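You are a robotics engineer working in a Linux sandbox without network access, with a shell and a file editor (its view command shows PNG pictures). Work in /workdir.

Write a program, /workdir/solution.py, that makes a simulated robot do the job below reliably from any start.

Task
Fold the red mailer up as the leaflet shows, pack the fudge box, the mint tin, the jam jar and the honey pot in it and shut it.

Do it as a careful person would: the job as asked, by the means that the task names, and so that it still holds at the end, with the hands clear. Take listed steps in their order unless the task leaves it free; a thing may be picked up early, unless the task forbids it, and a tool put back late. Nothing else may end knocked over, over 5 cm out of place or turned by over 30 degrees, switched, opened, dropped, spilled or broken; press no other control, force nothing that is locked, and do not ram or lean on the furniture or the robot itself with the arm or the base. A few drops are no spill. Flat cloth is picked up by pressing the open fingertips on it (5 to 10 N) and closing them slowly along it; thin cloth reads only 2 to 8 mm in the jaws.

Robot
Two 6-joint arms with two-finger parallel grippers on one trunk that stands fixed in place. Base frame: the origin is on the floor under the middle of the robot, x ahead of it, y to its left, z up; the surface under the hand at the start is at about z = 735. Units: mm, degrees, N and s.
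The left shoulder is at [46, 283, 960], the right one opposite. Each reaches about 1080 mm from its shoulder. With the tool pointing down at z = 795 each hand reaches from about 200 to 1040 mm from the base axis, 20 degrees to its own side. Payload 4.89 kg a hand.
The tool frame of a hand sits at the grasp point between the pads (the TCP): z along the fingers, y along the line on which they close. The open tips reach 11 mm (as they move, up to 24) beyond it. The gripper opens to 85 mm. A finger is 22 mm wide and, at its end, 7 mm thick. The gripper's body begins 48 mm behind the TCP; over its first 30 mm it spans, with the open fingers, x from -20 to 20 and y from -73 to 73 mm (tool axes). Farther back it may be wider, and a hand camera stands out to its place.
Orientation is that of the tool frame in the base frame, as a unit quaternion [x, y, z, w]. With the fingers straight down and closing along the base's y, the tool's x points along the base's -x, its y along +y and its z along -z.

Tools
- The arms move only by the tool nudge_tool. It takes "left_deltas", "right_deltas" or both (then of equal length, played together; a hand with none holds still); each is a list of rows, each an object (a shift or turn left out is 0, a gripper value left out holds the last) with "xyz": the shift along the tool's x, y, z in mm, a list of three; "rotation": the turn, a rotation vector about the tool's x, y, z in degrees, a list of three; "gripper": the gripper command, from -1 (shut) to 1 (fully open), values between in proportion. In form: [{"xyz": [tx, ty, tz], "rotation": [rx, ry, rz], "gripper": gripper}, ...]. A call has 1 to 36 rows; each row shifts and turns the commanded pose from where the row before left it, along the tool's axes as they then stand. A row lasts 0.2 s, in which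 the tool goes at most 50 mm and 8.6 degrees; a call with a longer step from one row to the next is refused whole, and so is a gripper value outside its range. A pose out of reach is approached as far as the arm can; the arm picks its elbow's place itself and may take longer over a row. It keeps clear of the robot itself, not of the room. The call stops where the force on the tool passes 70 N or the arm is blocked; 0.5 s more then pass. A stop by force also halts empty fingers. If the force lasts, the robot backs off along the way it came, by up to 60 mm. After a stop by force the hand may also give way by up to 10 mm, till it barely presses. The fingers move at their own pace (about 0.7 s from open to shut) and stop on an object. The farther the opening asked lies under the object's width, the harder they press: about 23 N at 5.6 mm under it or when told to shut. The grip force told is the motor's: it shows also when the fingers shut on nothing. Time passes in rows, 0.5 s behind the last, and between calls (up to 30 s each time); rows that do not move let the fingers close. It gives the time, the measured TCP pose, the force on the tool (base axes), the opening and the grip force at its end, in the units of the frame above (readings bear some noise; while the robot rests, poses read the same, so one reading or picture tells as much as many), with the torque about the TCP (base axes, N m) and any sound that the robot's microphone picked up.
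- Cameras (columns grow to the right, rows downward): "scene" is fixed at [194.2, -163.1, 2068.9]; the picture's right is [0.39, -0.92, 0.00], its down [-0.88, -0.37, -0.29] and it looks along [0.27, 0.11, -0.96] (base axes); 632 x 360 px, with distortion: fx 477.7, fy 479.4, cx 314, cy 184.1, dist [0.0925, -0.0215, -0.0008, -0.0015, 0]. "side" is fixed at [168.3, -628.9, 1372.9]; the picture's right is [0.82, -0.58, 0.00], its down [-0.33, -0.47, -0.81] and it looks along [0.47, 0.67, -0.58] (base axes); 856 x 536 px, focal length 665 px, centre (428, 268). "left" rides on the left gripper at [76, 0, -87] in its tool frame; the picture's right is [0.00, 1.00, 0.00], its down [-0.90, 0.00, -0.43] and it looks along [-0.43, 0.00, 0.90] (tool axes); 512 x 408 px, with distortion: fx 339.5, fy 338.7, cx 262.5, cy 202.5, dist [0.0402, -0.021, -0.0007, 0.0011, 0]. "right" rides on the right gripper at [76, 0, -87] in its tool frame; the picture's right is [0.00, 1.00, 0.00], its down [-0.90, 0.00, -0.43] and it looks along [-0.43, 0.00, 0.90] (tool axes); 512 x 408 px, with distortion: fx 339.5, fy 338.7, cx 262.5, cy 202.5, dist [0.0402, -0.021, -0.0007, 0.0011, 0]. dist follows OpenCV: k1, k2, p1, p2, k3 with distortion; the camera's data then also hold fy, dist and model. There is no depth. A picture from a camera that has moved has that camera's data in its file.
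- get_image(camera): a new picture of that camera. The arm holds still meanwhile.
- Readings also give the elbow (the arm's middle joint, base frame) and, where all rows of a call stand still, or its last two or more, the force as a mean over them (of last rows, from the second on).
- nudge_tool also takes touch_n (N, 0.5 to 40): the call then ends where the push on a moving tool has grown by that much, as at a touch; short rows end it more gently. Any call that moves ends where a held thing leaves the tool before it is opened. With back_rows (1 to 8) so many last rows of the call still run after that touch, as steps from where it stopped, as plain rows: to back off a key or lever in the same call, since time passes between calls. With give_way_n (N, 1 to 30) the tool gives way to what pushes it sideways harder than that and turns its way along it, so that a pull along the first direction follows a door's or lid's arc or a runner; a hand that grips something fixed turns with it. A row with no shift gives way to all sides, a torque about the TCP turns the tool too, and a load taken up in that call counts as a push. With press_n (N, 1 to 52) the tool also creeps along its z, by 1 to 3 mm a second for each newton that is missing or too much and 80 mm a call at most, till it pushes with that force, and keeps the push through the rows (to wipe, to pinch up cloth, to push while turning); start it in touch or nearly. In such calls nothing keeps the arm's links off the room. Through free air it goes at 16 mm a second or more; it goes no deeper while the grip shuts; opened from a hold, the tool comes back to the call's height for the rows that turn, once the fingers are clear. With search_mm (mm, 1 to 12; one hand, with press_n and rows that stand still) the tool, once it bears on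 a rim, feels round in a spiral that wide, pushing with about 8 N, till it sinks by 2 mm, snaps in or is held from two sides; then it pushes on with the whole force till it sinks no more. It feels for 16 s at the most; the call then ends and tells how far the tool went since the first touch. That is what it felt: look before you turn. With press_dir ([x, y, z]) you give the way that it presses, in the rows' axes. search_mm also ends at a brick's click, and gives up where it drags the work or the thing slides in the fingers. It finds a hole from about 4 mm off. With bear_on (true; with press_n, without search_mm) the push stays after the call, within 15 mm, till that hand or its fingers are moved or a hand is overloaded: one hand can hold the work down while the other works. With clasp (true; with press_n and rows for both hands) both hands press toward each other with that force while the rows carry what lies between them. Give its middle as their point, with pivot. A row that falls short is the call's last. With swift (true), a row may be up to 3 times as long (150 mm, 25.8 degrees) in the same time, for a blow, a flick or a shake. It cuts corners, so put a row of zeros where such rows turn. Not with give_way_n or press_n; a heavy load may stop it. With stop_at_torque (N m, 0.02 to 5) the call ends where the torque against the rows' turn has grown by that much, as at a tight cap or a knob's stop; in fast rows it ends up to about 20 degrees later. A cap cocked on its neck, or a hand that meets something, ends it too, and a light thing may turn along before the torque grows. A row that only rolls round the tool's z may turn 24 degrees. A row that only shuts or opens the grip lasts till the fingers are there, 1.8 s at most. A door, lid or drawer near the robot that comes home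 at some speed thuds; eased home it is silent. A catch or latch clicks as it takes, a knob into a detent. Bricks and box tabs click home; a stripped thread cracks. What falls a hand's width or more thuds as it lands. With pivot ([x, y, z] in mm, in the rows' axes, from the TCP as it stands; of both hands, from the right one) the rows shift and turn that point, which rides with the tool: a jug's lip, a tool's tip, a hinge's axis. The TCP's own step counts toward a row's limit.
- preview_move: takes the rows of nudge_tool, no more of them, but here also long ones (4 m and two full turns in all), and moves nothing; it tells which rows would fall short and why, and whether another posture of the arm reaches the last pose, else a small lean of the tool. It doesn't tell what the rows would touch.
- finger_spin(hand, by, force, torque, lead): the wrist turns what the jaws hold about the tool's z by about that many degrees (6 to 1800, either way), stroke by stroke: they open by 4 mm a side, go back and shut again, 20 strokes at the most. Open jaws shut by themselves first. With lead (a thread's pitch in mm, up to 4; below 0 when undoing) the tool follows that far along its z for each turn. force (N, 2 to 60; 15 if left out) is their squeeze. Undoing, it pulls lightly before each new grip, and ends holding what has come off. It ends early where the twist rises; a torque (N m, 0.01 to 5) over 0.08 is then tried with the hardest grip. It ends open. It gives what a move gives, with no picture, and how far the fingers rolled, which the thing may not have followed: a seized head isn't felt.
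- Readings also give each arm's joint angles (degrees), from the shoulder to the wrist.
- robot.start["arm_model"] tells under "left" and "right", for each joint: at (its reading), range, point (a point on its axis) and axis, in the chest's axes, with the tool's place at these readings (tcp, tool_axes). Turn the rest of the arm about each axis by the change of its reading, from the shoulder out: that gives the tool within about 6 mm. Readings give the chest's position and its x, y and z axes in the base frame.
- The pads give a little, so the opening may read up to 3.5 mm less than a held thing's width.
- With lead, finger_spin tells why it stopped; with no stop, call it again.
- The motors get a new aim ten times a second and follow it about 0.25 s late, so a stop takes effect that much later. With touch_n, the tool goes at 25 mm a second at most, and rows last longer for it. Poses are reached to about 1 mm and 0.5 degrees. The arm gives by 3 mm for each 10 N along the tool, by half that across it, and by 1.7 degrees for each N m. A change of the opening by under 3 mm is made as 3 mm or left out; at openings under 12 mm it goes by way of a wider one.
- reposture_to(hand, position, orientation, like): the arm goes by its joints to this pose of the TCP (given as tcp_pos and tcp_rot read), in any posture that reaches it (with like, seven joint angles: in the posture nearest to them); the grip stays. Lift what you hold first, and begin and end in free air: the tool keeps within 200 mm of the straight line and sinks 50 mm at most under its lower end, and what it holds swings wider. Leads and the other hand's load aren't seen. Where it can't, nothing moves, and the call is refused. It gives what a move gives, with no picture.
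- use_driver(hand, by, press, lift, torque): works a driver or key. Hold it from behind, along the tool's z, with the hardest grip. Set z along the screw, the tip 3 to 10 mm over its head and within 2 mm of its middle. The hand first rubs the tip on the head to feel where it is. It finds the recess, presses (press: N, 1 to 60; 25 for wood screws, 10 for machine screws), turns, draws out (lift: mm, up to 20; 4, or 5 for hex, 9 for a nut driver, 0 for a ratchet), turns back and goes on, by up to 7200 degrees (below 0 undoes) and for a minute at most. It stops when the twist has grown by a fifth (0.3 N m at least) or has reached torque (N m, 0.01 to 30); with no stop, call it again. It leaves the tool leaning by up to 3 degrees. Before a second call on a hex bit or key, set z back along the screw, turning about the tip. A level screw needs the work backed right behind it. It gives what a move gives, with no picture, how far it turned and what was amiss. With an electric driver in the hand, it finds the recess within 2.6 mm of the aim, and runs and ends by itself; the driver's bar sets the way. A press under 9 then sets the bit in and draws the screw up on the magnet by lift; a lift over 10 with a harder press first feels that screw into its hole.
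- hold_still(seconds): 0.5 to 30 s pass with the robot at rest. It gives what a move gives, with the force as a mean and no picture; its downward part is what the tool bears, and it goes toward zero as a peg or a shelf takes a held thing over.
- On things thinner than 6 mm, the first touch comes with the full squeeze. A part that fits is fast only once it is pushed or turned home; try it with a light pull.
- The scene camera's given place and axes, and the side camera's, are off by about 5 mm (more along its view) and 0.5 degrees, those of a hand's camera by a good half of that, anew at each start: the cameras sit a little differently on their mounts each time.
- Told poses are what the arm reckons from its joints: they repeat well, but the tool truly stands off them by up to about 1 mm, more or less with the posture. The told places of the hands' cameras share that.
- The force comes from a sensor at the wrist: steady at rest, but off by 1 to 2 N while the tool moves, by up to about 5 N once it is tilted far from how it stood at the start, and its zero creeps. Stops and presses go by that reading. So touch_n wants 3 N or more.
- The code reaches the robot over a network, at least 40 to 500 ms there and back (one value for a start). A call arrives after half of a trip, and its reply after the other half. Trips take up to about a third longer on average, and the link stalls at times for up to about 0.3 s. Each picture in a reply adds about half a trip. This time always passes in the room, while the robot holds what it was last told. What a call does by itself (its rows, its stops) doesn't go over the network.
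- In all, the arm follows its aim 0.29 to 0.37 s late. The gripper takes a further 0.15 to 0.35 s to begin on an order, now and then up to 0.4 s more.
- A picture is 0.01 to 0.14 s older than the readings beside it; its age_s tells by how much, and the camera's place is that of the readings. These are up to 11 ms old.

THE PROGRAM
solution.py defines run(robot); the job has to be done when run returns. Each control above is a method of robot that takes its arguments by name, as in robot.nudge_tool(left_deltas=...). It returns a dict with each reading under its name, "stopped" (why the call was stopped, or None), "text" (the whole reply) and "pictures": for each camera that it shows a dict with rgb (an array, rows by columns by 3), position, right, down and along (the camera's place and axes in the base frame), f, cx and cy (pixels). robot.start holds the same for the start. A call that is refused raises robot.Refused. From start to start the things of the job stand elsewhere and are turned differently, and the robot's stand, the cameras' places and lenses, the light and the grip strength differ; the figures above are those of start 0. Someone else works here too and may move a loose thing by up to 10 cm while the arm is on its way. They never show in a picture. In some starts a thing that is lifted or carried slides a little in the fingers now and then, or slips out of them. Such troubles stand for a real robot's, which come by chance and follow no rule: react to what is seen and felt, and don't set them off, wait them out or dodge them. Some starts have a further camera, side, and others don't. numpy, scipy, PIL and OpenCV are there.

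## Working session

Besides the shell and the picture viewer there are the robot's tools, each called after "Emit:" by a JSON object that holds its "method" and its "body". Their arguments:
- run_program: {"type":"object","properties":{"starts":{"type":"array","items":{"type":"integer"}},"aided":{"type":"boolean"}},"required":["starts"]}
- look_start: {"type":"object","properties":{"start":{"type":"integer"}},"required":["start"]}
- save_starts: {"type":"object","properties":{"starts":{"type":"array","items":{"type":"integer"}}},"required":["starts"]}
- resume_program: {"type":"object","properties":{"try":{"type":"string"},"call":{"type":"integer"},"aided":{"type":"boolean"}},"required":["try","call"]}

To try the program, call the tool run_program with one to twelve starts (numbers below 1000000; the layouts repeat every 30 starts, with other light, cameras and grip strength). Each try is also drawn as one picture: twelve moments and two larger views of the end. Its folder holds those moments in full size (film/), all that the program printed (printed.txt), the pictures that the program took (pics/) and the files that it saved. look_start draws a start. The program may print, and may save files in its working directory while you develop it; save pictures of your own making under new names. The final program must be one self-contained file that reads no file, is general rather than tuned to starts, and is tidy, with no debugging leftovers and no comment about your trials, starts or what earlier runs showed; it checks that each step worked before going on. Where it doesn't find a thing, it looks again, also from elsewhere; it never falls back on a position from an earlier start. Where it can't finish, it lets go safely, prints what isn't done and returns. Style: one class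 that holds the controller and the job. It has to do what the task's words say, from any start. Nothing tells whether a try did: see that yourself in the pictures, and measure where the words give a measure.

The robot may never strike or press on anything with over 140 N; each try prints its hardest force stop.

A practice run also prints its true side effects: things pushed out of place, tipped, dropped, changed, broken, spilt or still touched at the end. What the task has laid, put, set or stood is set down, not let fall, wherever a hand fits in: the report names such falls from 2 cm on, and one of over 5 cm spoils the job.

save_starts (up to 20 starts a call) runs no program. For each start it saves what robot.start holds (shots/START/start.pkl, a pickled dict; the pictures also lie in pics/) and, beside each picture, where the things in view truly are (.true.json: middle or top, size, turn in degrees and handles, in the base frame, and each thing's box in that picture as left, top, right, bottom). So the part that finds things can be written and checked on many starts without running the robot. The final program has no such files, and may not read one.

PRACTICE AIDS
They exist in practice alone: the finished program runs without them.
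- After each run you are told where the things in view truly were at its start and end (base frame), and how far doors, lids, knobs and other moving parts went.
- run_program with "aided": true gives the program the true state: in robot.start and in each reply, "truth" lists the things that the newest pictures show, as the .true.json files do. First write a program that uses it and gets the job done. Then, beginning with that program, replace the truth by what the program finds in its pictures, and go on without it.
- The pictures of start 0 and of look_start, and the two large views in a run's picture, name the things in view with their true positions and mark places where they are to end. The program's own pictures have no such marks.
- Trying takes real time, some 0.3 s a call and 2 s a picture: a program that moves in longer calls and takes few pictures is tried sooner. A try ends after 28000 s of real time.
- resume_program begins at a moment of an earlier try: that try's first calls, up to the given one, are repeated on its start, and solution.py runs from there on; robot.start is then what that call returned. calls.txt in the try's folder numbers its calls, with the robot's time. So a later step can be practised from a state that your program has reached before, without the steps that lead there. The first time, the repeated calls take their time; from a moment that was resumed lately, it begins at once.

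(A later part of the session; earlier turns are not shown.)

Emit:
{"method": "run_program", "body": {"starts": [96,98,99,101,104,106,110,113,117,90,91,115]}}

```text
start 96: the program ran to its end; ended at 733 s after 334 calls; force stops 0; side effects: none; picture: runs/064_start96/film.png
truly, at the start (base frame, mm): red mailer middle [542.0, 92.0, 736.0], turned -78.0 degrees; fudge box middle [472.0, -282.0, 746.0], turned -122.0 degrees; red mailer inside top [546.0, 93.0, 738.0], turned -78.0 degrees; mint tin middle [700.0, -342.0, 747.0], turned -56.0 degrees; jam jar middle [788.0, 281.0, 753.0], turned 141.0 degrees; honey pot middle [697.0, 394.0, 753.0], turned 59.0 degrees; red mailer right inner wall middle [584.0, -102.0, 736.0], turned to 0.0 degrees (shut 90.0, open 0.0); red mailer right wall top middle [577.0, -69.0, 736.0], turned to 0.0 degrees (shut 90.0, open 0.0); red mailer right outer wall middle [570.0, -35.0, 736.0], turned to 0.0 degrees (shut 90.0, open 0.0); red mailer right back ear middle [658.0, -8.0, 736.0], turned to 0.0 degrees (shut 90.0, open 0.0); red mailer right front ear middle [478.0, -47.0, 736.0], turned to -0.0 degrees (shut 90.0, open 0.0); red mailer left inner wall middle [499.0, 287.0, 736.0], turned to 0.0 degrees (shut 90.0, open 0.0); red mailer left back ear middle [605.0, 231.0, 736.0], turned to 0.0 degrees (shut 90.0, open 0.0); red mailer left wall top middle [507.0, 253.0, 736.0], turned to 0.0 degrees (shut 90.0, open 0.0); red mailer left lid wing middle [699.0, 240.0, 736.0], turned to 0.0 degrees (shut 90.0, open 0.0); red mailer left outer wall middle [514.0, 219.0, 736.0], turned to 0.0 degrees (shut 90.0, open 0.0)
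truly, at the end (base frame, mm): red mailer middle [505.0, 4.0, 736.0], turned -91.0 degrees; fudge box middle [480.0, -10.0, 749.0], turned -91.0 degrees; red mailer inside top [509.0, 3.0, 738.0], turned -91.0 degrees; mint tin middle [533.0, 30.0, 750.0], turned -57.0 degrees; jam jar middle [534.0, -32.0, 756.0], turned 138.0 degrees; honey pot middle [482.0, 50.0, 756.0], turned 58.0 degrees; red mailer right wall top middle [503.0, -92.0, 800.0], turned to 86.3 degrees (shut 90.0, open 0.0); red mailer left wall top middle [507.0, 99.0, 800.0], turned to 88.2 degrees (shut 90.0, open 0.0); red mailer right outer wall middle [503.0, -95.0, 768.0], turned to 89.6 degrees (shut 90.0, open 0.0); red mailer left outer wall middle [507.0, 102.0, 768.0], turned to 89.6 degrees (shut 90.0, open 0.0); red mailer right front ear middle [469.0, -91.0, 767.0], turned to 89.7 degrees (shut 90.0, open 0.0); red mailer left front ear middle [472.0, 99.0, 767.0], turned to 89.5 degrees (shut 90.0, open 0.0); red mailer right inner wall middle [503.0, -88.0, 769.0], turned to 93.0 degrees (shut 90.0, open 0.0); red mailer right lid wing middle [504.0, -83.0, 774.0], turned to 92.1 degrees (shut 90.0, open 0.0); red mailer left inner wall middle [507.0, 95.0, 769.0], turned to 91.1 degrees (shut 90.0, open 0.0); red mailer left lid wing middle [507.0, 90.0, 774.0], turned to 90.7 degrees (shut 90.0, open 0.0)
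truly, parts that move: red mailer right inner wall turns from 90 (shut) to 0 (open) degrees: 0 at the start, 0 to 138.8 on the way, 93 at the end; red mailer right wall top turns from 90 (shut) to 0 (open) degrees: 0 at the start, 0 to 88.3 on the way, 86.3 at the end; red mailer right outer wall turns from 90 (shut) to 0 (open) degrees: 0 at the start, -0.1 to 90.5 on the way, 89.6 at the end; red mailer right back ear turns from 90 (shut) to 0 (open) degrees: 0 at the start, -45.4 to 166.4 on the way, 90 at the end; red mailer right front ear turns from 90 (shut) to 0 (open) degrees: -0 at the start, -29.9 to 167.9 on the way, 89.7 at the end; red mailer left inner wall turns from 90 (shut) to 0 (open) degrees: 0 at the start, 0 to 139.2 on the way, 91.1 at the end; red mailer left back ear turns from 90 (shut) to 0 (open) degrees: 0 at the start, -45.4 to 164.3 on the way, 89.9 at the end; red mailer left wall top turns from 90 (shut) to 0 (open) degrees: 0 at the start, -0.6 to 90.9 on the way, 88.2 at the end
The mailer is folded, packed and shut.

start 98: the program ran to its end; ended at 920 s after 349 calls; force stops 0; side effects: none; picture: runs/064_start98/film.png
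truly, at the start (base frame, mm): red mailer middle [634.0, -87.0, 736.0], turned -23.0 degrees; fudge box middle [445.0, -455.0, 746.0], turned 163.0 degrees; red mailer inside top [636.0, -84.0, 738.0], turned -23.0 degrees; mint tin middle [758.0, -290.0, 747.0], turned -76.0 degrees; jam jar middle [659.0, 313.0, 753.0], turned -14.0 degrees; honey pot middle [509.0, 289.0, 753.0], turned -89.0 degrees; red mailer front wall middle [598.0, -173.0, 736.0], turned to 0.0 degrees (shut 90.0, open 0.0); red mailer left lid wing middle [606.0, 127.0, 736.0], turned to 0.0 degrees (shut 90.0, open 0.0); red mailer right front ear middle [711.0, -220.0, 736.0], turned to -0.0 degrees (shut 90.0, open 0.0); red mailer left back ear middle [558.0, 45.0, 736.0], turned to 0.0 degrees (shut 90.0, open 0.0); red mailer left front ear middle [486.0, -123.0, 736.0], turned to -0.0 degrees (shut 90.0, open 0.0); red mailer lid middle [707.0, 82.0, 736.0], turned to -0.0 degrees (shut 90.0, open 0.0); red mailer left inner wall middle [451.0, -9.0, 736.0], turned to 0.0 degrees (shut 90.0, open 0.0); red mailer left wall top middle [483.0, -22.0, 736.0], turned to 0.0 degrees (shut 90.0, open 0.0); red mailer left outer wall middle [515.0, -36.0, 736.0], turned to 0.0 degrees (shut 90.0, open 0.0); red mailer tuck flap middle [742.0, 163.0, 736.0], turned to -0.0 degrees (shut 90.0, open 0.0)
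truly, at the end (base frame, mm): red mailer middle [500.0, -15.0, 736.0], turned -91.0 degrees; fudge box middle [474.0, -29.0, 749.0], turned 88.0 degrees; red mailer inside top [504.0, -15.0, 738.0], turned -91.0 degrees; mint tin middle [530.0, 11.0, 750.0], turned -75.0 degrees; jam jar middle [530.0, -50.0, 756.0], turned -15.0 degrees; honey pot middle [476.0, 31.0, 756.0], turned -91.0 degrees; red mailer left wall top middle [502.0, 81.0, 799.0], turned to 90.9 degrees (shut 90.0, open 0.0); red mailer right wall top middle [498.0, -110.0, 800.0], turned to 86.6 degrees (shut 90.0, open 0.0); red mailer left outer wall middle [502.0, 84.0, 768.0], turned to 89.6 degrees (shut 90.0, open 0.0); red mailer left front ear middle [468.0, 81.0, 767.0], turned to 89.5 degrees (shut 90.0, open 0.0); red mailer left inner wall middle [502.0, 77.0, 768.0], turned to 88.5 degrees (shut 90.0, open 0.0); red mailer left lid wing middle [502.0, 71.0, 774.0], turned to 94.0 degrees (shut 90.0, open 0.0); red mailer left back ear middle [536.0, 80.0, 766.0], turned to 89.6 degrees (shut 90.0, open 0.0); red mailer right outer wall middle [498.0, -113.0, 768.0], turned to 89.6 degrees (shut 90.0, open 0.0); red mailer right front ear middle [464.0, -109.0, 767.0], turned to 90.0 degrees (shut 90.0, open 0.0); red mailer right inner wall middle [498.0, -106.0, 769.0], turned to 92.7 degrees (shut 90.0, open 0.0)
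truly, parts that move: red mailer front wall turns from 90 (shut) to 0 (open) degrees: 0 at the start, 0 to 150.1 on the way, 89.3 at the end; red mailer left lid wing turns from 90 (shut) to 0 (open) degrees: 0 at the start, -1.6 to 161.2 on the way, 94 at the end; red mailer right front ear turns from 90 (shut) to 0 (open) degrees: -0 at the start, -34.4 to 166.8 on the way, 90 at the end; red mailer left back ear turns from 90 (shut) to 0 (open) degrees: 0 at the start, -48.6 to 166.1 on the way, 89.6 at the end; red mailer left front ear turns from 90 (shut) to 0 (open) degrees: -0 at the start, -34.4 to 167.6 on the way, 89.5 at the end; red mailer lid turns from 90 (shut) to 0 (open) degrees: -0 at the start, -19 to 91.3 on the way, 91.3 at the end; red mailer left inner wall turns from 90 (shut) to 0 (open) degrees: 0 at the start, 0 to 139 on the way, 88.5 at the end; red mailer left wall top turns from 90 (shut) to 0 (open) degrees: 0 at the start, -0.6 to 93.4 on the way, 90.9 at the end
The mailer is folded, packed and shut.

start 99: the program ran to its end; ended at 794 s after 343 calls; force stops 0; side effects: none; picture: runs/064_start99/film.png
truly, at the start (base frame, mm): red mailer middle [649.0, 21.0, 736.0], turned -42.0 degrees; fudge box middle [500.0, -192.0, 746.0], turned -137.0 degrees; red mailer inside top [652.0, 24.0, 738.0], turned -42.0 degrees; mint tin middle [599.0, -370.0, 747.0], turned 137.0 degrees; jam jar middle [594.0, 328.0, 753.0], turned -130.0 degrees; honey pot middle [632.0, 414.0, 753.0], turned -123.0 degrees; red mailer front wall middle [588.0, -48.0, 736.0], turned to 0.0 degrees (shut 90.0, open 0.0); red mailer right front ear middle [680.0, -129.0, 736.0], turned to -0.0 degrees (shut 90.0, open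 0.0); red mailer left lid wing middle [690.0, 233.0, 736.0], turned to 0.0 degrees (shut 90.0, open 0.0); red mailer left back ear middle [619.0, 171.0, 736.0], turned to 0.0 degrees (shut 90.0, open 0.0); red mailer left front ear middle [497.0, 34.0, 736.0], turned to -0.0 degrees (shut 90.0, open 0.0); red mailer left inner wall middle [500.0, 153.0, 736.0], turned to 0.0 degrees (shut 90.0, open 0.0); red mailer left wall top middle [526.0, 131.0, 736.0], turned to 0.0 degrees (shut 90.0, open 0.0); red mailer right outer wall middle [746.0, -65.0, 736.0], turned to 0.0 degrees (shut 90.0, open 0.0); red mailer left outer wall middle [552.0, 107.0, 736.0], turned to 0.0 degrees (shut 90.0, open 0.0); red mailer right wall top middle [773.0, -88.0, 736.0], turned to 0.0 degrees (shut 90.0, open 0.0)
truly, at the end (base frame, mm): red mailer middle [548.0, -21.0, 736.0], turned -90.0 degrees; fudge box middle [520.0, -36.0, 749.0], turned -91.0 degrees; red mailer inside top [552.0, -21.0, 738.0], turned -90.0 degrees; mint tin middle [577.0, 5.0, 750.0], turned 136.0 degrees; jam jar middle [577.0, -58.0, 756.0], turned -175.0 degrees; red mailer left wall top middle [548.0, 74.0, 800.0], turned to 87.5 degrees (shut 90.0, open 0.0); red mailer right wall top middle [548.0, -116.0, 800.0], turned to 83.3 degrees (shut 90.0, open 0.0); red mailer left outer wall middle [548.0, 78.0, 768.0], turned to 89.6 degrees (shut 90.0, open 0.0); red mailer right outer wall middle [548.0, -119.0, 768.0], turned to 89.6 degrees (shut 90.0, open 0.0); red mailer left front ear middle [514.0, 74.0, 767.0], turned to 89.5 degrees (shut 90.0, open 0.0); red mailer left inner wall middle [548.0, 71.0, 769.0], turned to 91.9 degrees (shut 90.0, open 0.0); red mailer left lid wing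 middle [548.0, 66.0, 774.0], turned to 91.1 degrees (shut 90.0, open 0.0); red mailer right front ear middle [513.0, -116.0, 767.0], turned to 90.0 degrees (shut 90.0, open 0.0); red mailer right inner wall middle [548.0, -112.0, 769.0], turned to 96.0 degrees (shut 90.0, open 0.0); red mailer right lid wing middle [548.0, -107.0, 774.0], turned to 92.4 degrees (shut 90.0, open 0.0); red mailer left back ear middle [581.0, 74.0, 766.0], turned to 89.6 degrees (shut 90.0, open 0.0)
truly, parts that move: red mailer front wall turns from 90 (shut) to 0 (open) degrees: 0 at the start, 0 to 149.1 on the way, 89.3 at the end; red mailer right front ear turns from 90 (shut) to 0 (open) degrees: -0 at the start, -30.2 to 168.1 on the way, 90 at the end; red mailer left lid wing turns from 90 (shut) to 0 (open) degrees: 0 at the start, -1.6 to 158.4 on the way, 91.1 at the end; red mailer left back ear turns from 90 (shut) to 0 (open) degrees: 0 at the start, -42.7 to 163 on the way, 89.6 at the end; red mailer left front ear turns from 90 (shut) to 0 (open) degrees: -0 at the start, -30.2 to 169.8 on the way, 89.5 at the end; red mailer left inner wall turns from 90 (shut) to 0 (open) degrees: 0 at the start, 0 to 139 on the way, 91.9 at the end; red mailer left wall top turns from 90 (shut) to 0 (open) degrees: 0 at the start, -0.6 to 90.2 on the way, 87.5 at the end; red mailer right outer wall turns from 90 (shut) to 0 (open) degrees: 0 at the start, 0 to 90.5 on the way, 89.6 at the end
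The mailer is folded, packed and shut.

start 101: the program ran to its end; ended at 920 s after 369 calls; force stops 0; side effects: none; picture: runs/064_start101/film.png
truly, at the start (base frame, mm): red mailer middle [490.0, -7.0, 736.0], turned -120.0 degrees; fudge box middle [703.0, -290.0, 746.0], turned 11.0 degrees; red mailer inside top [494.0, -9.0, 738.0], turned -120.0 degrees; mint tin middle [458.0, -264.0, 747.0], turned 166.0 degrees; jam jar middle [430.0, 208.0, 753.0], turned 1.0 degrees; honey pot middle [628.0, 238.0, 753.0], turned -160.0 degrees; red mailer right lid wing middle [595.0, -196.0, 736.0], turned to 0.0 degrees (shut 90.0, open 0.0); red mailer tuck flap middle [726.0, -144.0, 736.0], turned to -0.0 degrees (shut 90.0, open 0.0); red mailer left inner wall middle [590.0, 165.0, 736.0], turned to 0.0 degrees (shut 90.0, open 0.0); red mailer left wall top middle [573.0, 135.0, 736.0], turned to 0.0 degrees (shut 90.0, open 0.0); red mailer lid middle [650.0, -100.0, 736.0], turned to -0.0 degrees (shut 90.0, open 0.0); red mailer right back ear middle [508.0, -159.0, 736.0], turned to 0.0 degrees (shut 90.0, open 0.0); red mailer left outer wall middle [555.0, 105.0, 736.0], turned to 0.0 degrees (shut 90.0, open 0.0); red mailer left front ear middle [472.0, 145.0, 736.0], turned to -0.0 degrees (shut 90.0, open 0.0); red mailer left back ear middle [631.0, 53.0, 736.0], turned to 0.0 degrees (shut 90.0, open 0.0); red mailer back wall middle [571.0, -54.0, 736.0], turned to -0.0 degrees (shut 90.0, open 0.0)
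truly, at the end (base frame, mm): red mailer middle [520.0, -18.0, 736.0], turned -93.0 degrees; fudge box middle [493.0, -31.0, 749.0], turned 86.0 degrees; red mailer inside top [524.0, -19.0, 738.0], turned -93.0 degrees; mint tin middle [551.0, 7.0, 750.0], turned -138.0 degrees; jam jar middle [547.0, -53.0, 756.0], turned -62.0 degrees; honey pot middle [500.0, 29.0, 756.0], turned -163.0 degrees; red mailer right wall top middle [515.0, -113.0, 800.0], turned to 86.4 degrees (shut 90.0, open 0.0); red mailer left wall top middle [526.0, 77.0, 799.0], turned to 90.7 degrees (shut 90.0, open 0.0); red mailer right outer wall middle [515.0, -117.0, 768.0], turned to 89.6 degrees (shut 90.0, open 0.0); red mailer left outer wall middle [526.0, 80.0, 768.0], turned to 89.6 degrees (shut 90.0, open 0.0); red mailer left front ear middle [491.0, 79.0, 767.0], turned to 89.5 degrees (shut 90.0, open 0.0); red mailer right inner wall middle [515.0, -110.0, 769.0], turned to 92.9 degrees (shut 90.0, open 0.0); red mailer left inner wall middle [525.0, 73.0, 768.0], turned to 88.7 degrees (shut 90.0, open 0.0); red mailer right front ear middle [481.0, -111.0, 767.0], turned to 89.6 degrees (shut 90.0, open 0.0); red mailer right back ear middle [549.0, -115.0, 766.0], turned to 89.6 degrees (shut 90.0, open 0.0); red mailer left lid wing middle [526.0, 67.0, 774.0], turned to 92.9 degrees (shut 90.0, open 0.0)
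truly, parts that move: red mailer right lid wing turns from 90 (shut) to 0 (open) degrees: 0 at the start, 0 to 161.8 on the way, 93.9 at the end; red mailer tuck flap turns from 90 (shut) to 0 (open) degrees: -0 at the start, -23.8 to 110 on the way, 88.3 at the end; red mailer left inner wall turns from 90 (shut) to 0 (open) degrees: 0 at the start, 0 to 138.9 on the way, 88.7 at the end; red mailer left wall top turns from 90 (shut) to 0 (open) degrees: 0 at the start, -0.6 to 92.8 on the way, 90.7 at the end; red mailer lid turns from 90 (shut) to 0 (open) degrees: -0 at the start, -20 to 91.3 on the way, 91.3 at the end; red mailer right back ear turns from 90 (shut) to 0 (open) degrees: 0 at the start, -36.7 to 166 on the way, 89.6 at the end; red mailer left outer wall turns from 90 (shut) to 0 (open) degrees: 0 at the start, -0.9 to 90.5 on the way, 89.6 at the end; red mailer left front ear turns from 90 (shut) to 0 (open) degrees: -0 at the start, -33 to 167.7 on the way, 89.5 at the end
The mailer is folded, packed and shut.

start 104: the program ran to its end; ended at 855 s after 340 calls; force stops 0; side effects: none; picture: runs/064_start104/film.png
truly, at the start (base frame, mm): red mailer middle [553.0, -126.0, 736.0], turned 8.0 degrees; fudge box middle [670.0, -396.0, 746.0], turned 98.0 degrees; red mailer inside top [552.0, -122.0, 738.0], turned 8.0 degrees; mint tin middle [581.0, -334.0, 747.0], turned -102.0 degrees; jam jar middle [480.0, 210.0, 753.0], turned -45.0 degrees; honey pot middle [529.0, 375.0, 753.0], turned -79.0 degrees; red mailer lid middle [528.0, 57.0, 736.0], turned to -0.0 degrees (shut 90.0, open 0.0); red mailer tuck flap middle [516.0, 144.0, 736.0], turned to -0.0 degrees (shut 90.0, open 0.0); red mailer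 right lid wing middle [637.0, 72.0, 736.0], turned to 0.0 degrees (shut 90.0, open 0.0); red mailer back wall middle [540.0, -34.0, 736.0], turned to -0.0 degrees (shut 90.0, open 0.0); red mailer left lid wing middle [419.0, 43.0, 736.0], turned to 0.0 degrees (shut 90.0, open 0.0); red mailer right back ear middle [662.0, -19.0, 736.0], turned to 0.0 degrees (shut 90.0, open 0.0); red mailer front wall middle [565.0, -218.0, 736.0], turned to 0.0 degrees (shut 90.0, open 0.0); red mailer right front ear middle [686.0, -201.0, 736.0], turned to -0.0 degrees (shut 90.0, open 0.0); red mailer left back ear middle [419.0, -52.0, 736.0], turned to 0.0 degrees (shut 90.0, open 0.0); red mailer right outer wall middle [681.0, -109.0, 736.0], turned to 0.0 degrees (shut 90.0, open 0.0)
truly, at the end (base frame, mm): red mailer middle [519.0, -14.0, 736.0], turned -92.0 degrees; fudge box middle [493.0, -29.0, 749.0], turned 88.0 degrees; red mailer inside top [523.0, -14.0, 738.0], turned -92.0 degrees; mint tin middle [549.0, 12.0, 750.0], turned -103.0 degrees; jam jar middle [549.0, -49.0, 756.0], turned -47.0 degrees; honey pot middle [497.0, 32.0, 756.0], turned -81.0 degrees; red mailer left wall top middle [522.0, 81.0, 799.0], turned to 91.2 degrees (shut 90.0, open 0.0); red mailer right wall top middle [516.0, -109.0, 800.0], turned to 83.3 degrees (shut 90.0, open 0.0); red mailer left outer wall middle [522.0, 84.0, 768.0], turned to 89.6 degrees (shut 90.0, open 0.0); red mailer right outer wall middle [516.0, -113.0, 768.0], turned to 89.6 degrees (shut 90.0, open 0.0); red mailer left front ear middle [488.0, 82.0, 767.0], turned to 89.5 degrees (shut 90.0, open 0.0); red mailer left inner wall middle [522.0, 77.0, 768.0], turned to 88.1 degrees (shut 90.0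, open 0.0); red mailer right inner wall middle [516.0, -106.0, 769.0], turned to 96.0 degrees (shut 90.0, open 0.0); red mailer right front ear middle [482.0, -108.0, 767.0], turned to 89.8 degrees (shut 90.0, open 0.0); red mailer left lid wing middle [522.0, 71.0, 774.0], turned to 94.4 degrees (shut 90.0, open 0.0); red mailer right lid wing middle [517.0, -100.0, 774.0], turned to 94.0 degrees (shut 90.0, open 0.0)
truly, parts that move: red mailer lid turns from 90 (shut) to 0 (open) degrees: -0 at the start, -19.9 to 91.5 on the way, 91.5 at the end; red mailer tuck flap turns from 90 (shut) to 0 (open) degrees: -0 at the start, -23.3 to 110.9 on the way, 88.1 at the end; red mailer right lid wing turns from 90 (shut) to 0 (open) degrees: 0 at the start, 0 to 161.4 on the way, 94 at the end; red mailer back wall turns from 90 (shut) to 0 (open) degrees: -0 at the start, -0.1 to 153 on the way, 90.7 at the end; red mailer left lid wing turns from 90 (shut) to 0 (open) degrees: 0 at the start, -1.9 to 162.4 on the way, 94.4 at the end; red mailer right back ear turns from 90 (shut) to 0 (open) degrees: 0 at the start, -45.5 to 166.7 on the way, 89.8 at the end; red mailer front wall turns from 90 (shut) to 0 (open) degrees: 0 at the start, 0 to 152.1 on the way, 89.4 at the end; red mailer right front ear turns from 90 (shut) to 0 (open) degrees: -0 at the start, -41.7 to 167 on the way, 89.8 at the end
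The mailer is folded, packed and shut.

start 106: the program ran to its end; ended at 885 s after 365 calls; force stops 0; side effects: none; picture: runs/064_start106/film.png
truly, at the start (base frame, mm): red mailer middle [558.0, 51.0, 736.0], turned -82.0 degrees; fudge box middle [451.0, -223.0, 746.0], turned -34.0 degrees; red mailer inside top [562.0, 52.0, 738.0], turned -82.0 degrees; mint tin middle [655.0, -218.0, 747.0], turned -59.0 degrees; jam jar middle [443.0, 316.0, 753.0], turned -74.0 degrees; honey pot middle [731.0, 262.0, 753.0], turned -3.0 degrees; red mailer left inner wall middle [531.0, 249.0, 736.0], turned to 0.0 degrees (shut 90.0, open 0.0); red mailer left back ear middle [632.0, 185.0, 736.0], turned to 0.0 degrees (shut 90.0, open 0.0); red mailer left wall top middle [536.0, 215.0, 736.0], turned to 0.0 degrees (shut 90.0, open 0.0); red mailer right inner wall middle [584.0, -146.0, 736.0], turned to 0.0 degrees (shut 90.0, open 0.0); red mailer left lid wing middle [727.0, 186.0, 736.0], turned to 0.0 degrees (shut 90.0, open 0.0); red mailer left outer wall middle [540.0, 180.0, 736.0], turned to 0.0 degrees (shut 90.0, open 0.0); red mailer right wall top middle [580.0, -112.0, 736.0], turned to 0.0 degrees (shut 90.0, open 0.0); red mailer right outer wall middle [575.0, -77.0, 736.0], turned to 0.0 degrees (shut 90.0, open 0.0); red mailer right back ear middle [665.0, -58.0, 736.0], turned to 0.0 degrees (shut 90.0, open 0.0); red mailer right front ear middle [483.0, -82.0, 736.0], turned to -0.0 degrees (shut 90.0, open 0.0)
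truly, at the end (base frame, mm): red mailer middle [502.0, 4.0, 736.0], turned -92.0 degrees; fudge box middle [477.0, -10.0, 749.0], turned -92.0 degrees; red mailer inside top [506.0, 4.0, 738.0], turned -92.0 degrees; mint tin middle [533.0, 31.0, 750.0], turned -61.0 degrees; honey pot middle [481.0, 51.0, 756.0], turned -5.0 degrees; red mailer left wall top middle [505.0, 100.0, 799.0], turned to 91.4 degrees (shut 90.0, open 0.0); red mailer right wall top middle [499.0, -91.0, 800.0], turned to 86.5 degrees (shut 90.0, open 0.0); red mailer left outer wall middle [506.0, 103.0, 768.0], turned to 89.6 degrees (shut 90.0, open 0.0); red mailer right outer wall middle [499.0, -94.0, 768.0], turned to 89.6 degrees (shut 90.0, open 0.0); red mailer left front ear middle [471.0, 101.0, 767.0], turned to 89.5 degrees (shut 90.0, open 0.0); red mailer left inner wall middle [505.0, 96.0, 768.0], turned to 87.9 degrees (shut 90.0, open 0.0); red mailer left lid wing middle [505.0, 90.0, 774.0], turned to 92.7 degrees (shut 90.0, open 0.0); red mailer right front ear middle [465.0, -90.0, 767.0], turned to 89.8 degrees (shut 90.0, open 0.0); red mailer right inner wall middle [500.0, -87.0, 769.0], turned to 92.8 degrees (shut 90.0, open 0.0); red mailer right lid wing middle [500.0, -81.0, 774.0], turned to 93.8 degrees (shut 90.0, open 0.0); red mailer right back ear middle [533.0, -92.0, 766.0], turned to 89.7 degrees (shut 90.0, open 0.0)
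truly, parts that move: red mailer left inner wall turns from 90 (shut) to 0 (open) degrees: 0 at the start, 0 to 137.3 on the way, 87.9 at the end; red mailer left back ear turns from 90 (shut) to 0 (open) degrees: 0 at the start, -44.1 to 164 on the way, 89.9 at the end; red mailer left wall top turns from 90 (shut) to 0 (open) degrees: 0 at the start, -0.7 to 93.5 on the way, 91.4 at the end; red mailer right inner wall turns from 90 (shut) to 0 (open) degrees: 0 at the start, 0 to 139 on the way, 92.8 at the end; red mailer left lid wing turns from 90 (shut) to 0 (open) degrees: 0 at the start, -2.5 to 158.6 on the way, 92.7 at the end; red mailer left outer wall turns from 90 (shut) to 0 (open) degrees: 0 at the start, -1.7 to 90.5 on the way, 89.6 at the end; red mailer right wall top turns from 90 (shut) to 0 (open) degrees: 0 at the start, 0 to 88.6 on the way, 86.5 at the end; red mailer right outer wall turns from 90 (shut) to 0 (open) degrees: 0 at the start, -0.1 to 90.5 on the way, 89.6 at the end
The mailer is folded, packed and shut.

start 110: the program ran to its end; ended at 813 s after 365 calls; force stops 0; side effects: none; picture: runs/064_start110/film.png
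truly, at the start (base frame, mm): red mailer middle [618.0, -79.0, 736.0], turned -122.0 degrees; fudge box middle [509.0, -356.0, 746.0], turned -97.0 degrees; red mailer inside top [621.0, -81.0, 738.0], turned -122.0 degrees; mint tin middle [644.0, -367.0, 747.0], turned -134.0 degrees; jam jar middle [692.0, 266.0, 753.0], turned -63.0 degrees; honey pot middle [550.0, 294.0, 753.0], turned 71.0 degrees; red mailer left front ear middle [604.0, 73.0, 736.0], turned to -0.0 degrees (shut 90.0, open 0.0); red mailer left wall top middle [704.0, 62.0, 736.0], turned to 0.0 degrees (shut 90.0, open 0.0); red mailer left inner wall middle [722.0, 91.0, 736.0], turned to 0.0 degrees (shut 90.0, open 0.0); red mailer left outer wall middle [686.0, 32.0, 736.0], turned to 0.0 degrees (shut 90.0, open 0.0); red mailer front wall middle [539.0, -30.0, 736.0], turned to 0.0 degrees (shut 90.0, open 0.0); red mailer left back ear middle [760.0, -23.0, 736.0], turned to 0.0 degrees (shut 90.0, open 0.0); red mailer right lid wing middle [718.0, -270.0, 736.0], turned to 0.0 degrees (shut 90.0, open 0.0); red mailer right back ear middle [632.0, -231.0, 736.0], turned to 0.0 degrees (shut 90.0, open 0.0); red mailer lid middle [775.0, -176.0, 736.0], turned to -0.0 degrees (shut 90.0, open 0.0); red mailer back wall middle [697.0, -128.0, 736.0], turned to -0.0 degrees (shut 90.0, open 0.0)
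truly, at the end (base frame, mm): red mailer middle [542.0, -21.0, 736.0], turned -92.0 degrees; fudge box middle [515.0, -36.0, 749.0], turned -92.0 degrees; red mailer inside top [546.0, -21.0, 738.0], turned -92.0 degrees; mint tin middle [573.0, 4.0, 750.0], turned -137.0 degrees; jam jar middle [572.0, -56.0, 756.0], turned -66.0 degrees; honey pot middle [520.0, 25.0, 756.0], turned 69.0 degrees; red mailer left wall top middle [546.0, 74.0, 800.0], turned to 85.6 degrees (shut 90.0, open 0.0); red mailer right wall top middle [539.0, -116.0, 800.0], turned to 87.2 degrees (shut 90.0, open 0.0); red mailer left outer wall middle [546.0, 77.0, 768.0], turned to 89.6 degrees (shut 90.0, open 0.0); red mailer left front ear middle [511.0, 75.0, 767.0], turned to 89.5 degrees (shut 90.0, open 0.0); red mailer right outer wall middle [539.0, -120.0, 768.0], turned to 89.6 degrees (shut 90.0, open 0.0); red mailer left inner wall middle [546.0, 70.0, 769.0], turned to 93.8 degrees (shut 90.0, open 0.0); red mailer left lid wing middle [546.0, 65.0, 774.0], turned to 91.7 degrees (shut 90.0, open 0.0); red mailer right front ear middle [504.0, -115.0, 767.0], turned to 89.7 degrees (shut 90.0, open 0.0); red mailer right inner wall middle [539.0, -113.0, 769.0], turned to 92.1 degrees (shut 90.0, open 0.0); red mailer right lid wing middle [539.0, -107.0, 774.0], turned to 91.8 degrees (shut 90.0, open 0.0)
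truly, parts that move: red mailer left front ear turns from 90 (shut) to 0 (open) degrees: -0 at the start, -32.5 to 169.3 on the way, 89.5 at the end; red mailer left wall top turns from 90 (shut) to 0 (open) degrees: 0 at the start, -0.6 to 87.8 on the way, 85.6 at the end; red mailer left inner wall turns from 90 (shut) to 0 (open) degrees: 0 at the start, 0 to 139.3 on the way, 93.8 at the end; red mailer left outer wall turns from 90 (shut) to 0 (open) degrees: 0 at the start, -1 to 90.5 on the way, 89.6 at the end; red mailer front wall turns from 90 (shut) to 0 (open) degrees: 0 at the start, 0 to 149.7 on the way, 89.2 at the end; red mailer left back ear turns from 90 (shut) to 0 (open) degrees: 0 at the start, -44.1 to 163.9 on the way, 89.9 at the end; red mailer right lid wing turns from 90 (shut) to 0 (open) degrees: 0 at the start, 0 to 158.7 on the way, 91.8 at the end; red mailer right back ear turns from 90 (shut) to 0 (open) degrees: 0 at the start, -44.1 to 163.4 on the way, 89.6 at the end
The mailer is folded, packed and shut.

start 113: the program ran to its end; ended at 902 s after 365 calls; force stops 0; side effects: none; picture: runs/064_start113/film.png
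truly, at the start (base frame, mm): red mailer middle [612.0, -38.0, 736.0], turned -102.0 degrees; fudge box middle [820.0, -294.0, 746.0], turned 84.0 degrees; red mailer inside top [616.0, -39.0, 738.0], turned -102.0 degrees; mint tin middle [570.0, -405.0, 747.0], turned -159.0 degrees; jam jar middle [611.0, 277.0, 753.0], turned 24.0 degrees; honey pot middle [839.0, 176.0, 753.0], turned 43.0 degrees; red mailer left front ear middle [548.0, 101.0, 736.0], turned to -0.0 degrees (shut 90.0, open 0.0); red mailer left wall top middle [646.0, 123.0, 736.0], turned to 0.0 degrees (shut 90.0, open 0.0); red mailer left inner wall middle [653.0, 157.0, 736.0], turned to 0.0 degrees (shut 90.0, open 0.0); red mailer left outer wall middle [639.0, 89.0, 736.0], turned to 0.0 degrees (shut 90.0, open 0.0); red mailer front wall middle [521.0, -18.0, 736.0], turned to 0.0 degrees (shut 90.0, open 0.0); red mailer left back ear middle [727.0, 63.0, 736.0], turned to 0.0 degrees (shut 90.0, open 0.0); red mailer right inner wall middle [570.0, -233.0, 736.0], turned to 0.0 degrees (shut 90.0, open 0.0); red mailer right back ear middle [676.0, -177.0, 736.0], turned to 0.0 degrees (shut 90.0, open 0.0); red mailer right lid wing middle [770.0, -185.0, 736.0], turned to 0.0 degrees (shut 90.0, open 0.0); red mailer right wall top middle [577.0, -199.0, 736.0], turned to 0.0 degrees (shut 90.0, open 0.0)
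truly, at the end (base frame, mm): red mailer middle [590.0, -55.0, 736.0], turned -93.0 degrees; fudge box middle [560.0, -70.0, 749.0], turned 87.0 degrees; red mailer inside top [594.0, -55.0, 738.0], turned -93.0 degrees; mint tin middle [621.0, -31.0, 750.0], turned -162.0 degrees; jam jar middle [617.0, -91.0, 756.0], turned 21.0 degrees; honey pot middle [568.0, -8.0, 756.0], turned 40.0 degrees; red mailer left wall top middle [594.0, 40.0, 799.0], turned to 90.7 degrees (shut 90.0, open 0.0); red mailer right wall top middle [585.0, -150.0, 800.0], turned to 85.5 degrees (shut 90.0, open 0.0); red mailer left outer wall middle [594.0, 43.0, 768.0], turned to 89.6 degrees (shut 90.0, open 0.0); red mailer right outer wall middle [585.0, -154.0, 768.0], turned to 89.6 degrees (shut 90.0, open 0.0); red mailer left front ear middle [560.0, 41.0, 767.0], turned to 89.5 degrees (shut 90.0, open 0.0); red mailer left inner wall middle [594.0, 36.0, 768.0], turned to 88.6 degrees (shut 90.0, open 0.0); red mailer left lid wing middle [594.0, 31.0, 774.0], turned to 92.2 degrees (shut 90.0, open 0.0); red mailer right inner wall middle [586.0, -147.0, 769.0], turned to 93.9 degrees (shut 90.0, open 0.0); red mailer right front ear middle [551.0, -149.0, 767.0], turned to 90.0 degrees (shut 90.0, open 0.0); red mailer right lid wing middle [586.0, -141.0, 774.0], turned to 92.7 degrees (shut 90.0, open 0.0)
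truly, parts that move: red mailer left front ear turns from 90 (shut) to 0 (open) degrees: -0 at the start, -35.5 to 166.9 on the way, 89.5 at the end; red mailer left wall top turns from 90 (shut) to 0 (open) degrees: 0 at the start, -0.7 to 93.8 on the way, 90.7 at the end; red mailer left inner wall turns from 90 (shut) to 0 (open) degrees: 0 at the start, 0 to 139.5 on the way, 88.6 at the end; red mailer left outer wall turns from 90 (shut) to 0 (open) degrees: 0 at the start, -0.9 to 90.5 on the way, 89.6 at the end; red mailer front wall turns from 90 (shut) to 0 (open) degrees: 0 at the start, 0 to 150.4 on the way, 89.2 at the end; red mailer left back ear turns from 90 (shut) to 0 (open) degrees: 0 at the start, -42.8 to 167.2 on the way, 90 at the end; red mailer right inner wall turns from 90 (shut) to 0 (open) degrees: 0 at the start, 0 to 138 on the way, 93.9 at the end; red mailer right back ear turns from 90 (shut) to 0 (open) degrees: 0 at the start, -42.8 to 166.1 on the way, 90.1 at the end
The mailer is folded, packed and shut.

start 117: the program ran to its end; ended at 797 s after 344 calls; force stops 0; side effects: none; picture: runs/064_start117/film.png
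truly, at the start (base frame, mm): red mailer middle [586.0, 3.0, 736.0], turned -116.0 degrees; fudge box middle [554.0, -336.0, 746.0], turned 37.0 degrees; red mailer inside top [589.0, 1.0, 738.0], turned -116.0 degrees; mint tin middle [686.0, -459.0, 747.0], turned 43.0 degrees; jam jar middle [596.0, 293.0, 753.0], turned -36.0 degrees; honey pot middle [789.0, 211.0, 753.0], turned -39.0 degrees; red mailer left front ear middle [555.0, 153.0, 736.0], turned to -0.0 degrees (shut 90.0, open 0.0); red mailer left wall top middle [657.0, 152.0, 736.0], turned to 0.0 degrees (shut 90.0, open 0.0); red mailer left inner wall middle [671.0, 182.0, 736.0], turned to 0.0 degrees (shut 90.0, open 0.0); red mailer left outer wall middle [642.0, 120.0, 736.0], turned to 0.0 degrees (shut 90.0, open 0.0); red mailer right lid wing middle [705.0, -177.0, 736.0], turned to 0.0 degrees (shut 90.0, open 0.0); red mailer left back ear middle [721.0, 74.0, 736.0], turned to 0.0 degrees (shut 90.0, open 0.0); red mailer front wall middle [502.0, 43.0, 736.0], turned to 0.0 degrees (shut 90.0, open 0.0); red mailer right back ear middle [616.0, -147.0, 736.0], turned to 0.0 degrees (shut 90.0, open 0.0); red mailer right inner wall middle [500.0, -177.0, 736.0], turned to 0.0 degrees (shut 90.0, open 0.0); red mailer right wall top middle [515.0, -146.0, 736.0], turned to 0.0 degrees (shut 90.0, open 0.0)
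truly, at the end (base frame, mm): red mailer middle [537.0, -29.0, 736.0], turned -94.0 degrees; fudge box middle [511.0, -42.0, 749.0], turned 86.0 degrees; red mailer inside top [541.0, -29.0, 738.0], turned -94.0 degrees; mint tin middle [568.0, -4.0, 750.0], turned 38.0 degrees; jam jar middle [563.0, -66.0, 756.0], turned -40.0 degrees; honey pot middle [515.0, 19.0, 756.0], turned -43.0 degrees; red mailer right wall top middle [530.0, -124.0, 800.0], turned to 85.7 degrees (shut 90.0, open 0.0); red mailer left wall top middle [544.0, 66.0, 800.0], turned to 88.7 degrees (shut 90.0, open 0.0); red mailer right outer wall middle [530.0, -127.0, 768.0], turned to 89.6 degrees (shut 90.0, open 0.0); red mailer left outer wall middle [544.0, 69.0, 768.0], turned to 89.6 degrees (shut 90.0, open 0.0); red mailer left front ear middle [510.0, 68.0, 767.0], turned to 89.5 degrees (shut 90.0, open 0.0); red mailer right inner wall middle [531.0, -120.0, 769.0], turned to 93.6 degrees (shut 90.0, open 0.0); red mailer right back ear middle [564.0, -126.0, 766.0], turned to 89.6 degrees (shut 90.0, open 0.0); red mailer left inner wall middle [544.0, 62.0, 769.0], turned to 90.6 degrees (shut 90.0, open 0.0); red mailer right front ear middle [496.0, -122.0, 767.0], turned to 89.6 degrees (shut 90.0, open 0.0); red mailer right lid wing middle [531.0, -114.0, 774.0], turned to 93.7 degrees (shut 90.0, open 0.0)
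truly, parts that move: red mailer left front ear turns from 90 (shut) to 0 (open) degrees: -0 at the start, -34.8 to 167.8 on the way, 89.5 at the end; red mailer left wall top turns from 90 (shut) to 0 (open) degrees: 0 at the start, -0.6 to 91.4 on the way, 88.7 at the end; red mailer left inner wall turns from 90 (shut) to 0 (open) degrees: 0 at the start, 0 to 139.4 on the way, 90.6 at the end; red mailer left outer wall turns from 90 (shut) to 0 (open) degrees: 0 at the start, -2.9 to 90.5 on the way, 89.6 at the end; red mailer right lid wing turns from 90 (shut) to 0 (open) degrees: 0 at the start, 0 to 161.4 on the way, 93.7 at the end; red mailer left back ear turns from 90 (shut) to 0 (open) degrees: 0 at the start, -43.1 to 165.5 on the way, 89.7 at the end; red mailer front wall turns from 90 (shut) to 0 (open) degrees: 0 at the start, 0 to 150.3 on the way, 89.3 at the end; red mailer right back ear turns from 90 (shut) to 0 (open) degrees: 0 at the start, -43.1 to 164.8 on the way, 89.6 at the end
The mailer is folded, packed and shut.

start 90: the program ran to its end; ended at 763 s after 344 calls; force stops 0; side effects: none; picture: runs/064_start90/film.png
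truly, at the start (base frame, mm): red mailer middle [537.0, -25.0, 736.0], turned -55.0 degrees; fudge box middle [611.0, -328.0, 746.0], turned -150.0 degrees; red mailer inside top [540.0, -23.0, 738.0], turned -55.0 degrees; mint tin middle [505.0, -269.0, 747.0], turned -69.0 degrees; jam jar middle [706.0, 338.0, 753.0], turned -12.0 degrees; honey pot middle [602.0, 253.0, 753.0], turned -37.0 degrees; red mailer right inner wall middle [652.0, -188.0, 736.0], turned to 0.0 degrees (shut 90.0, open 0.0); red mailer right wall top middle [632.0, -160.0, 736.0], turned to 0.0 degrees (shut 90.0, open 0.0); red mailer right outer wall middle [612.0, -131.0, 736.0], turned to 0.0 degrees (shut 90.0, open 0.0); red mailer right front ear middle [533.0, -178.0, 736.0], turned to -0.0 degrees (shut 90.0, open 0.0); red mailer left lid wing middle [624.0, 172.0, 736.0], turned to 0.0 degrees (shut 90.0, open 0.0); red mailer left back ear middle [540.0, 127.0, 736.0], turned to 0.0 degrees (shut 90.0, open 0.0); red mailer right back ear middle [682.0, -72.0, 736.0], turned to 0.0 degrees (shut 90.0, open 0.0); red mailer lid middle [687.0, 82.0, 736.0], turned to -0.0 degrees (shut 90.0, open 0.0); red mailer tuck flap middle [758.0, 132.0, 736.0], turned to -0.0 degrees (shut 90.0, open 0.0); red mailer back wall middle [613.0, 29.0, 736.0], turned to -0.0 degrees (shut 90.0, open 0.0)
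truly, at the end (base frame, mm): red mailer middle [503.0, -13.0, 736.0], turned -90.0 degrees; fudge box middle [476.0, -29.0, 749.0], turned -90.0 degrees; red mailer inside top [507.0, -13.0, 738.0], turned -90.0 degrees; mint tin middle [532.0, 12.0, 750.0], turned -24.0 degrees; jam jar middle [535.0, -49.0, 756.0], turned -12.0 degrees; honey pot middle [480.0, 30.0, 756.0], turned -37.0 degrees; red mailer left wall top middle [503.0, 82.0, 800.0], turned to 87.8 degrees (shut 90.0, open 0.0); red mailer right wall top middle [504.0, -109.0, 800.0], turned to 87.3 degrees (shut 90.0, open 0.0); red mailer left outer wall middle [503.0, 85.0, 768.0], turned to 89.6 degrees (shut 90.0, open 0.0); red mailer right outer wall middle [504.0, -112.0, 768.0], turned to 89.6 degrees (shut 90.0, open 0.0); red mailer left front ear middle [468.0, 82.0, 767.0], turned to 89.5 degrees (shut 90.0, open 0.0); red mailer left inner wall middle [503.0, 78.0, 769.0], turned to 91.6 degrees (shut 90.0, open 0.0); red mailer left lid wing middle [503.0, 73.0, 774.0], turned to 92.4 degrees (shut 90.0, open 0.0); red mailer right front ear middle [469.0, -109.0, 767.0], turned to 89.8 degrees (shut 90.0, open 0.0); red mailer left back ear middle [536.0, 82.0, 766.0], turned to 89.6 degrees (shut 90.0, open 0.0); red mailer right inner wall middle [504.0, -105.0, 769.0], turned to 92.0 degrees (shut 90.0, open 0.0)
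truly, parts that move: red mailer right inner wall turns from 90 (shut) to 0 (open) degrees: 0 at the start, 0 to 138.1 on the way, 92 at the end; red mailer right wall top turns from 90 (shut) to 0 (open) degrees: 0 at the start, 0 to 89.1 on the way, 87.3 at the end; red mailer right outer wall turns from 90 (shut) to 0 (open) degrees: 0 at the start, -0.1 to 90.5 on the way, 89.6 at the end; red mailer right front ear turns from 90 (shut) to 0 (open) degrees: -0 at the start, -32.5 to 169.7 on the way, 89.8 at the end; red mailer left lid wing turns from 90 (shut) to 0 (open) degrees: 0 at the start, -2.1 to 160.8 on the way, 92.4 at the end; red mailer left back ear turns from 90 (shut) to 0 (open) degrees: 0 at the start, -32.7 to 164.3 on the way, 89.6 at the end; red mailer right back ear turns from 90 (shut) to 0 (open) degrees: 0 at the start, -32.7 to 163.7 on the way, 89.7 at the end; red mailer lid turns from 90 (shut) to 0 (open) degrees: -0 at the start, -18.4 to 91.1 on the way, 91.1 at the end
The mailer is folded, packed and shut.

start 91: the program ran to its end; ended at 785 s after 354 calls; force stops 0; side effects: none; picture: runs/064_start91/film.png
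truly, at the start (base frame, mm): red mailer middle [500.0, -106.0, 736.0], turned -62.0 degrees; fudge box middle [463.0, -394.0, 746.0], turned -15.0 degrees; red mailer inside top [503.0, -105.0, 738.0], turned -62.0 degrees; mint tin middle [648.0, -473.0, 747.0], turned -53.0 degrees; jam jar middle [480.0, 255.0, 753.0], turned -155.0 degrees; honey pot middle [672.0, 173.0, 753.0], turned 7.0 degrees; red mailer left lid wing middle [610.0, 79.0, 736.0], turned to 0.0 degrees (shut 90.0, open 0.0); red mailer left back ear middle [522.0, 45.0, 736.0], turned to 0.0 degrees (shut 90.0, open 0.0); red mailer lid middle [662.0, -19.0, 736.0], turned to -0.0 degrees (shut 90.0, open 0.0); red mailer back wall middle [582.0, -62.0, 736.0], turned to -0.0 degrees (shut 90.0, open 0.0); red mailer tuck flap middle [739.0, 23.0, 736.0], turned to -0.0 degrees (shut 90.0, open 0.0); red mailer left outer wall middle [438.0, 8.0, 736.0], turned to 0.0 degrees (shut 90.0, open 0.0); red mailer left wall top middle [421.0, 38.0, 736.0], turned to 0.0 degrees (shut 90.0, open 0.0); red mailer left inner wall middle [405.0, 69.0, 736.0], turned to 0.0 degrees (shut 90.0, open 0.0); red mailer right lid wing middle [716.0, -115.0, 736.0], turned to 0.0 degrees (shut 90.0, open 0.0); red mailer right inner wall middle [595.0, -282.0, 736.0], turned to 0.0 degrees (shut 90.0, open 0.0)
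truly, at the end (base frame, mm): red mailer middle [520.0, -12.0, 736.0], turned -90.0 degrees; fudge box middle [492.0, -29.0, 749.0], turned -90.0 degrees; red mailer inside top [524.0, -12.0, 738.0], turned -90.0 degrees; mint tin middle [550.0, 14.0, 750.0], turned -53.0 degrees; jam jar middle [553.0, -47.0, 756.0], turned 145.0 degrees; honey pot middle [496.0, 33.0, 756.0], turned 7.0 degrees; red mailer left wall top middle [520.0, 83.0, 799.0], turned to 91.7 degrees (shut 90.0, open 0.0); red mailer right wall top middle [520.0, -108.0, 800.0], turned to 90.1 degrees (shut 90.0, open 0.0); red mailer left outer wall middle [520.0, 86.0, 768.0], turned to 89.6 degrees (shut 90.0, open 0.0); red mailer right outer wall middle [520.0, -111.0, 768.0], turned to 89.6 degrees (shut 90.0, open 0.0); red mailer left front ear middle [485.0, 83.0, 767.0], turned to 89.5 degrees (shut 90.0, open 0.0); red mailer left inner wall middle [520.0, 79.0, 768.0], turned to 87.7 degrees (shut 90.0, open 0.0); red mailer left lid wing middle [520.0, 73.0, 774.0], turned to 93.1 degrees (shut 90.0, open 0.0); red mailer right front ear middle [486.0, -108.0, 767.0], turned to 89.7 degrees (shut 90.0, open 0.0); red mailer left back ear middle [553.0, 83.0, 766.0], turned to 89.6 degrees (shut 90.0, open 0.0); red mailer right inner wall middle [520.0, -104.0, 768.0], turned to 89.2 degrees (shut 90.0, open 0.0)
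truly, parts that move: red mailer left lid wing turns from 90 (shut) to 0 (open) degrees: 0 at the start, -1.5 to 160.9 on the way, 93.1 at the end; red mailer left back ear turns from 90 (shut) to 0 (open) degrees: 0 at the start, -45.8 to 165.6 on the way, 89.6 at the end; red mailer lid turns from 90 (shut) to 0 (open) degrees: -0 at the start, -18.4 to 91.1 on the way, 91.1 at the end; red mailer back wall turns from 90 (shut) to 0 (open) degrees: -0 at the start, -0.1 to 153.1 on the way, 91.1 at the end; red mailer tuck flap turns from 90 (shut) to 0 (open) degrees: -0 at the start, -23.7 to 110.6 on the way, 88.5 at the end; red mailer left outer wall turns from 90 (shut) to 0 (open) degrees: 0 at the start, -1.6 to 90.5 on the way, 89.6 at the end; red mailer left wall top turns from 90 (shut) to 0 (open) degrees: 0 at the start, -0.7 to 94.4 on the way, 91.7 at the end; red mailer left inner wall turns from 90 (shut) to 0 (open) degrees: 0 at the start, 0 to 138 on the way, 87.7 at the end
The mailer is folded, packed and shut.

start 115: the program ran to its end; ended at 782 s after 357 calls; force stops 0; side effects: none; picture: runs/064_start115/film.png
truly, at the start (base frame, mm): red mailer middle [426.0, -87.0, 736.0], turned -104.0 degrees; fudge box middle [613.0, -439.0, 746.0], turned 48.0 degrees; red mailer inside top [430.0, -88.0, 738.0], turned -104.0 degrees; mint tin middle [496.0, -324.0, 747.0], turned 178.0 degrees; jam jar middle [363.0, 159.0, 753.0], turned 170.0 degrees; honey pot middle [412.0, 335.0, 753.0], turned -172.0 degrees; red mailer right lid wing middle [579.0, -238.0, 736.0], turned to 0.0 degrees (shut 90.0, open 0.0); red mailer left inner wall middle [474.0, 107.0, 736.0], turned to 0.0 degrees (shut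 90.0, open 0.0); red mailer right back ear middle [486.0, -228.0, 736.0], turned to 0.0 degrees (shut 90.0, open 0.0); red mailer left wall top middle [465.0, 73.0, 736.0], turned to 0.0 degrees (shut 90.0, open 0.0); red mailer right inner wall middle [378.0, -280.0, 736.0], turned to 0.0 degrees (shut 90.0, open 0.0); red mailer left outer wall middle [457.0, 40.0, 736.0], turned to 0.0 degrees (shut 90.0, open 0.0); red mailer left back ear middle [544.0, 10.0, 736.0], turned to 0.0 degrees (shut 90.0, open 0.0); red mailer right wall top middle [386.0, -247.0, 736.0], turned to 0.0 degrees (shut 90.0, open 0.0); red mailer right outer wall middle [395.0, -213.0, 736.0], turned to 0.0 degrees (shut 90.0, open 0.0); red mailer left front ear middle [366.0, 54.0, 736.0], turned to -0.0 degrees (shut 90.0, open 0.0)
truly, at the end (base frame, mm): red mailer middle [513.0, -60.0, 736.0], turned -91.0 degrees; fudge box middle [487.0, -75.0, 749.0], turned 89.0 degrees; red mailer inside top [517.0, -60.0, 738.0], turned -91.0 degrees; mint tin middle [541.0, -34.0, 750.0], turned 133.0 degrees; jam jar middle [540.0, -95.0, 756.0], turned 169.0 degrees; honey pot middle [491.0, -14.0, 756.0], turned -173.0 degrees; red mailer left wall top middle [515.0, 36.0, 800.0], turned to 87.0 degrees (shut 90.0, open 0.0); red mailer right wall top middle [511.0, -155.0, 800.0], turned to 83.1 degrees (shut 90.0, open 0.0); red mailer left outer wall middle [515.0, 39.0, 768.0], turned to 89.6 degrees (shut 90.0, open 0.0); red mailer right outer wall middle [511.0, -158.0, 768.0], turned to 89.6 degrees (shut 90.0, open 0.0); red mailer left front ear middle [480.0, 36.0, 767.0], turned to 89.5 degrees (shut 90.0, open 0.0); red mailer left inner wall middle [515.0, 32.0, 769.0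], turned to 92.3 degrees (shut 90.0, open 0.0); red mailer left lid wing middle [515.0, 26.0, 774.0], turned to 92.5 degrees (shut 90.0, open 0.0); red mailer right front ear middle [477.0, -154.0, 767.0], turned to 89.5 degrees (shut 90.0, open 0.0); red mailer right inner wall middle [511.0, -151.0, 769.0], turned to 96.2 degrees (shut 90.0, open 0.0); red mailer right lid wing middle [512.0, -146.0, 774.0], turned to 91.7 degrees (shut 90.0, open 0.0)
truly, parts that move: red mailer right lid wing turns from 90 (shut) to 0 (open) degrees: 0 at the start, 0 to 159.1 on the way, 91.7 at the end; red mailer left inner wall turns from 90 (shut) to 0 (open) degrees: 0 at the start, 0 to 139.8 on the way, 92.3 at the end; red mailer right back ear turns from 90 (shut) to 0 (open) degrees: 0 at the start, -42.6 to 164 on the way, 89.6 at the end; red mailer left wall top turns from 90 (shut) to 0 (open) degrees: 0 at the start, -0.7 to 89.6 on the way, 87 at the end; red mailer right inner wall turns from 90 (shut) to 0 (open) degrees: 0 at the start, 0 to 138.4 on the way, 96.2 at the end; red mailer left outer wall turns from 90 (shut) to 0 (open) degrees: 0 at the start, -0.5 to 90.5 on the way, 89.6 at the end; red mailer left back ear turns from 90 (shut) to 0 (open) degrees: 0 at the start, -42.6 to 163.6 on the way, 89.9 at the end; red mailer right wall top turns from 90 (shut) to 0 (open) degrees: 0 at the start, 0 to 84.9 on the way, 83.1 at the end
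The mailer is folded, packed and shut.
```

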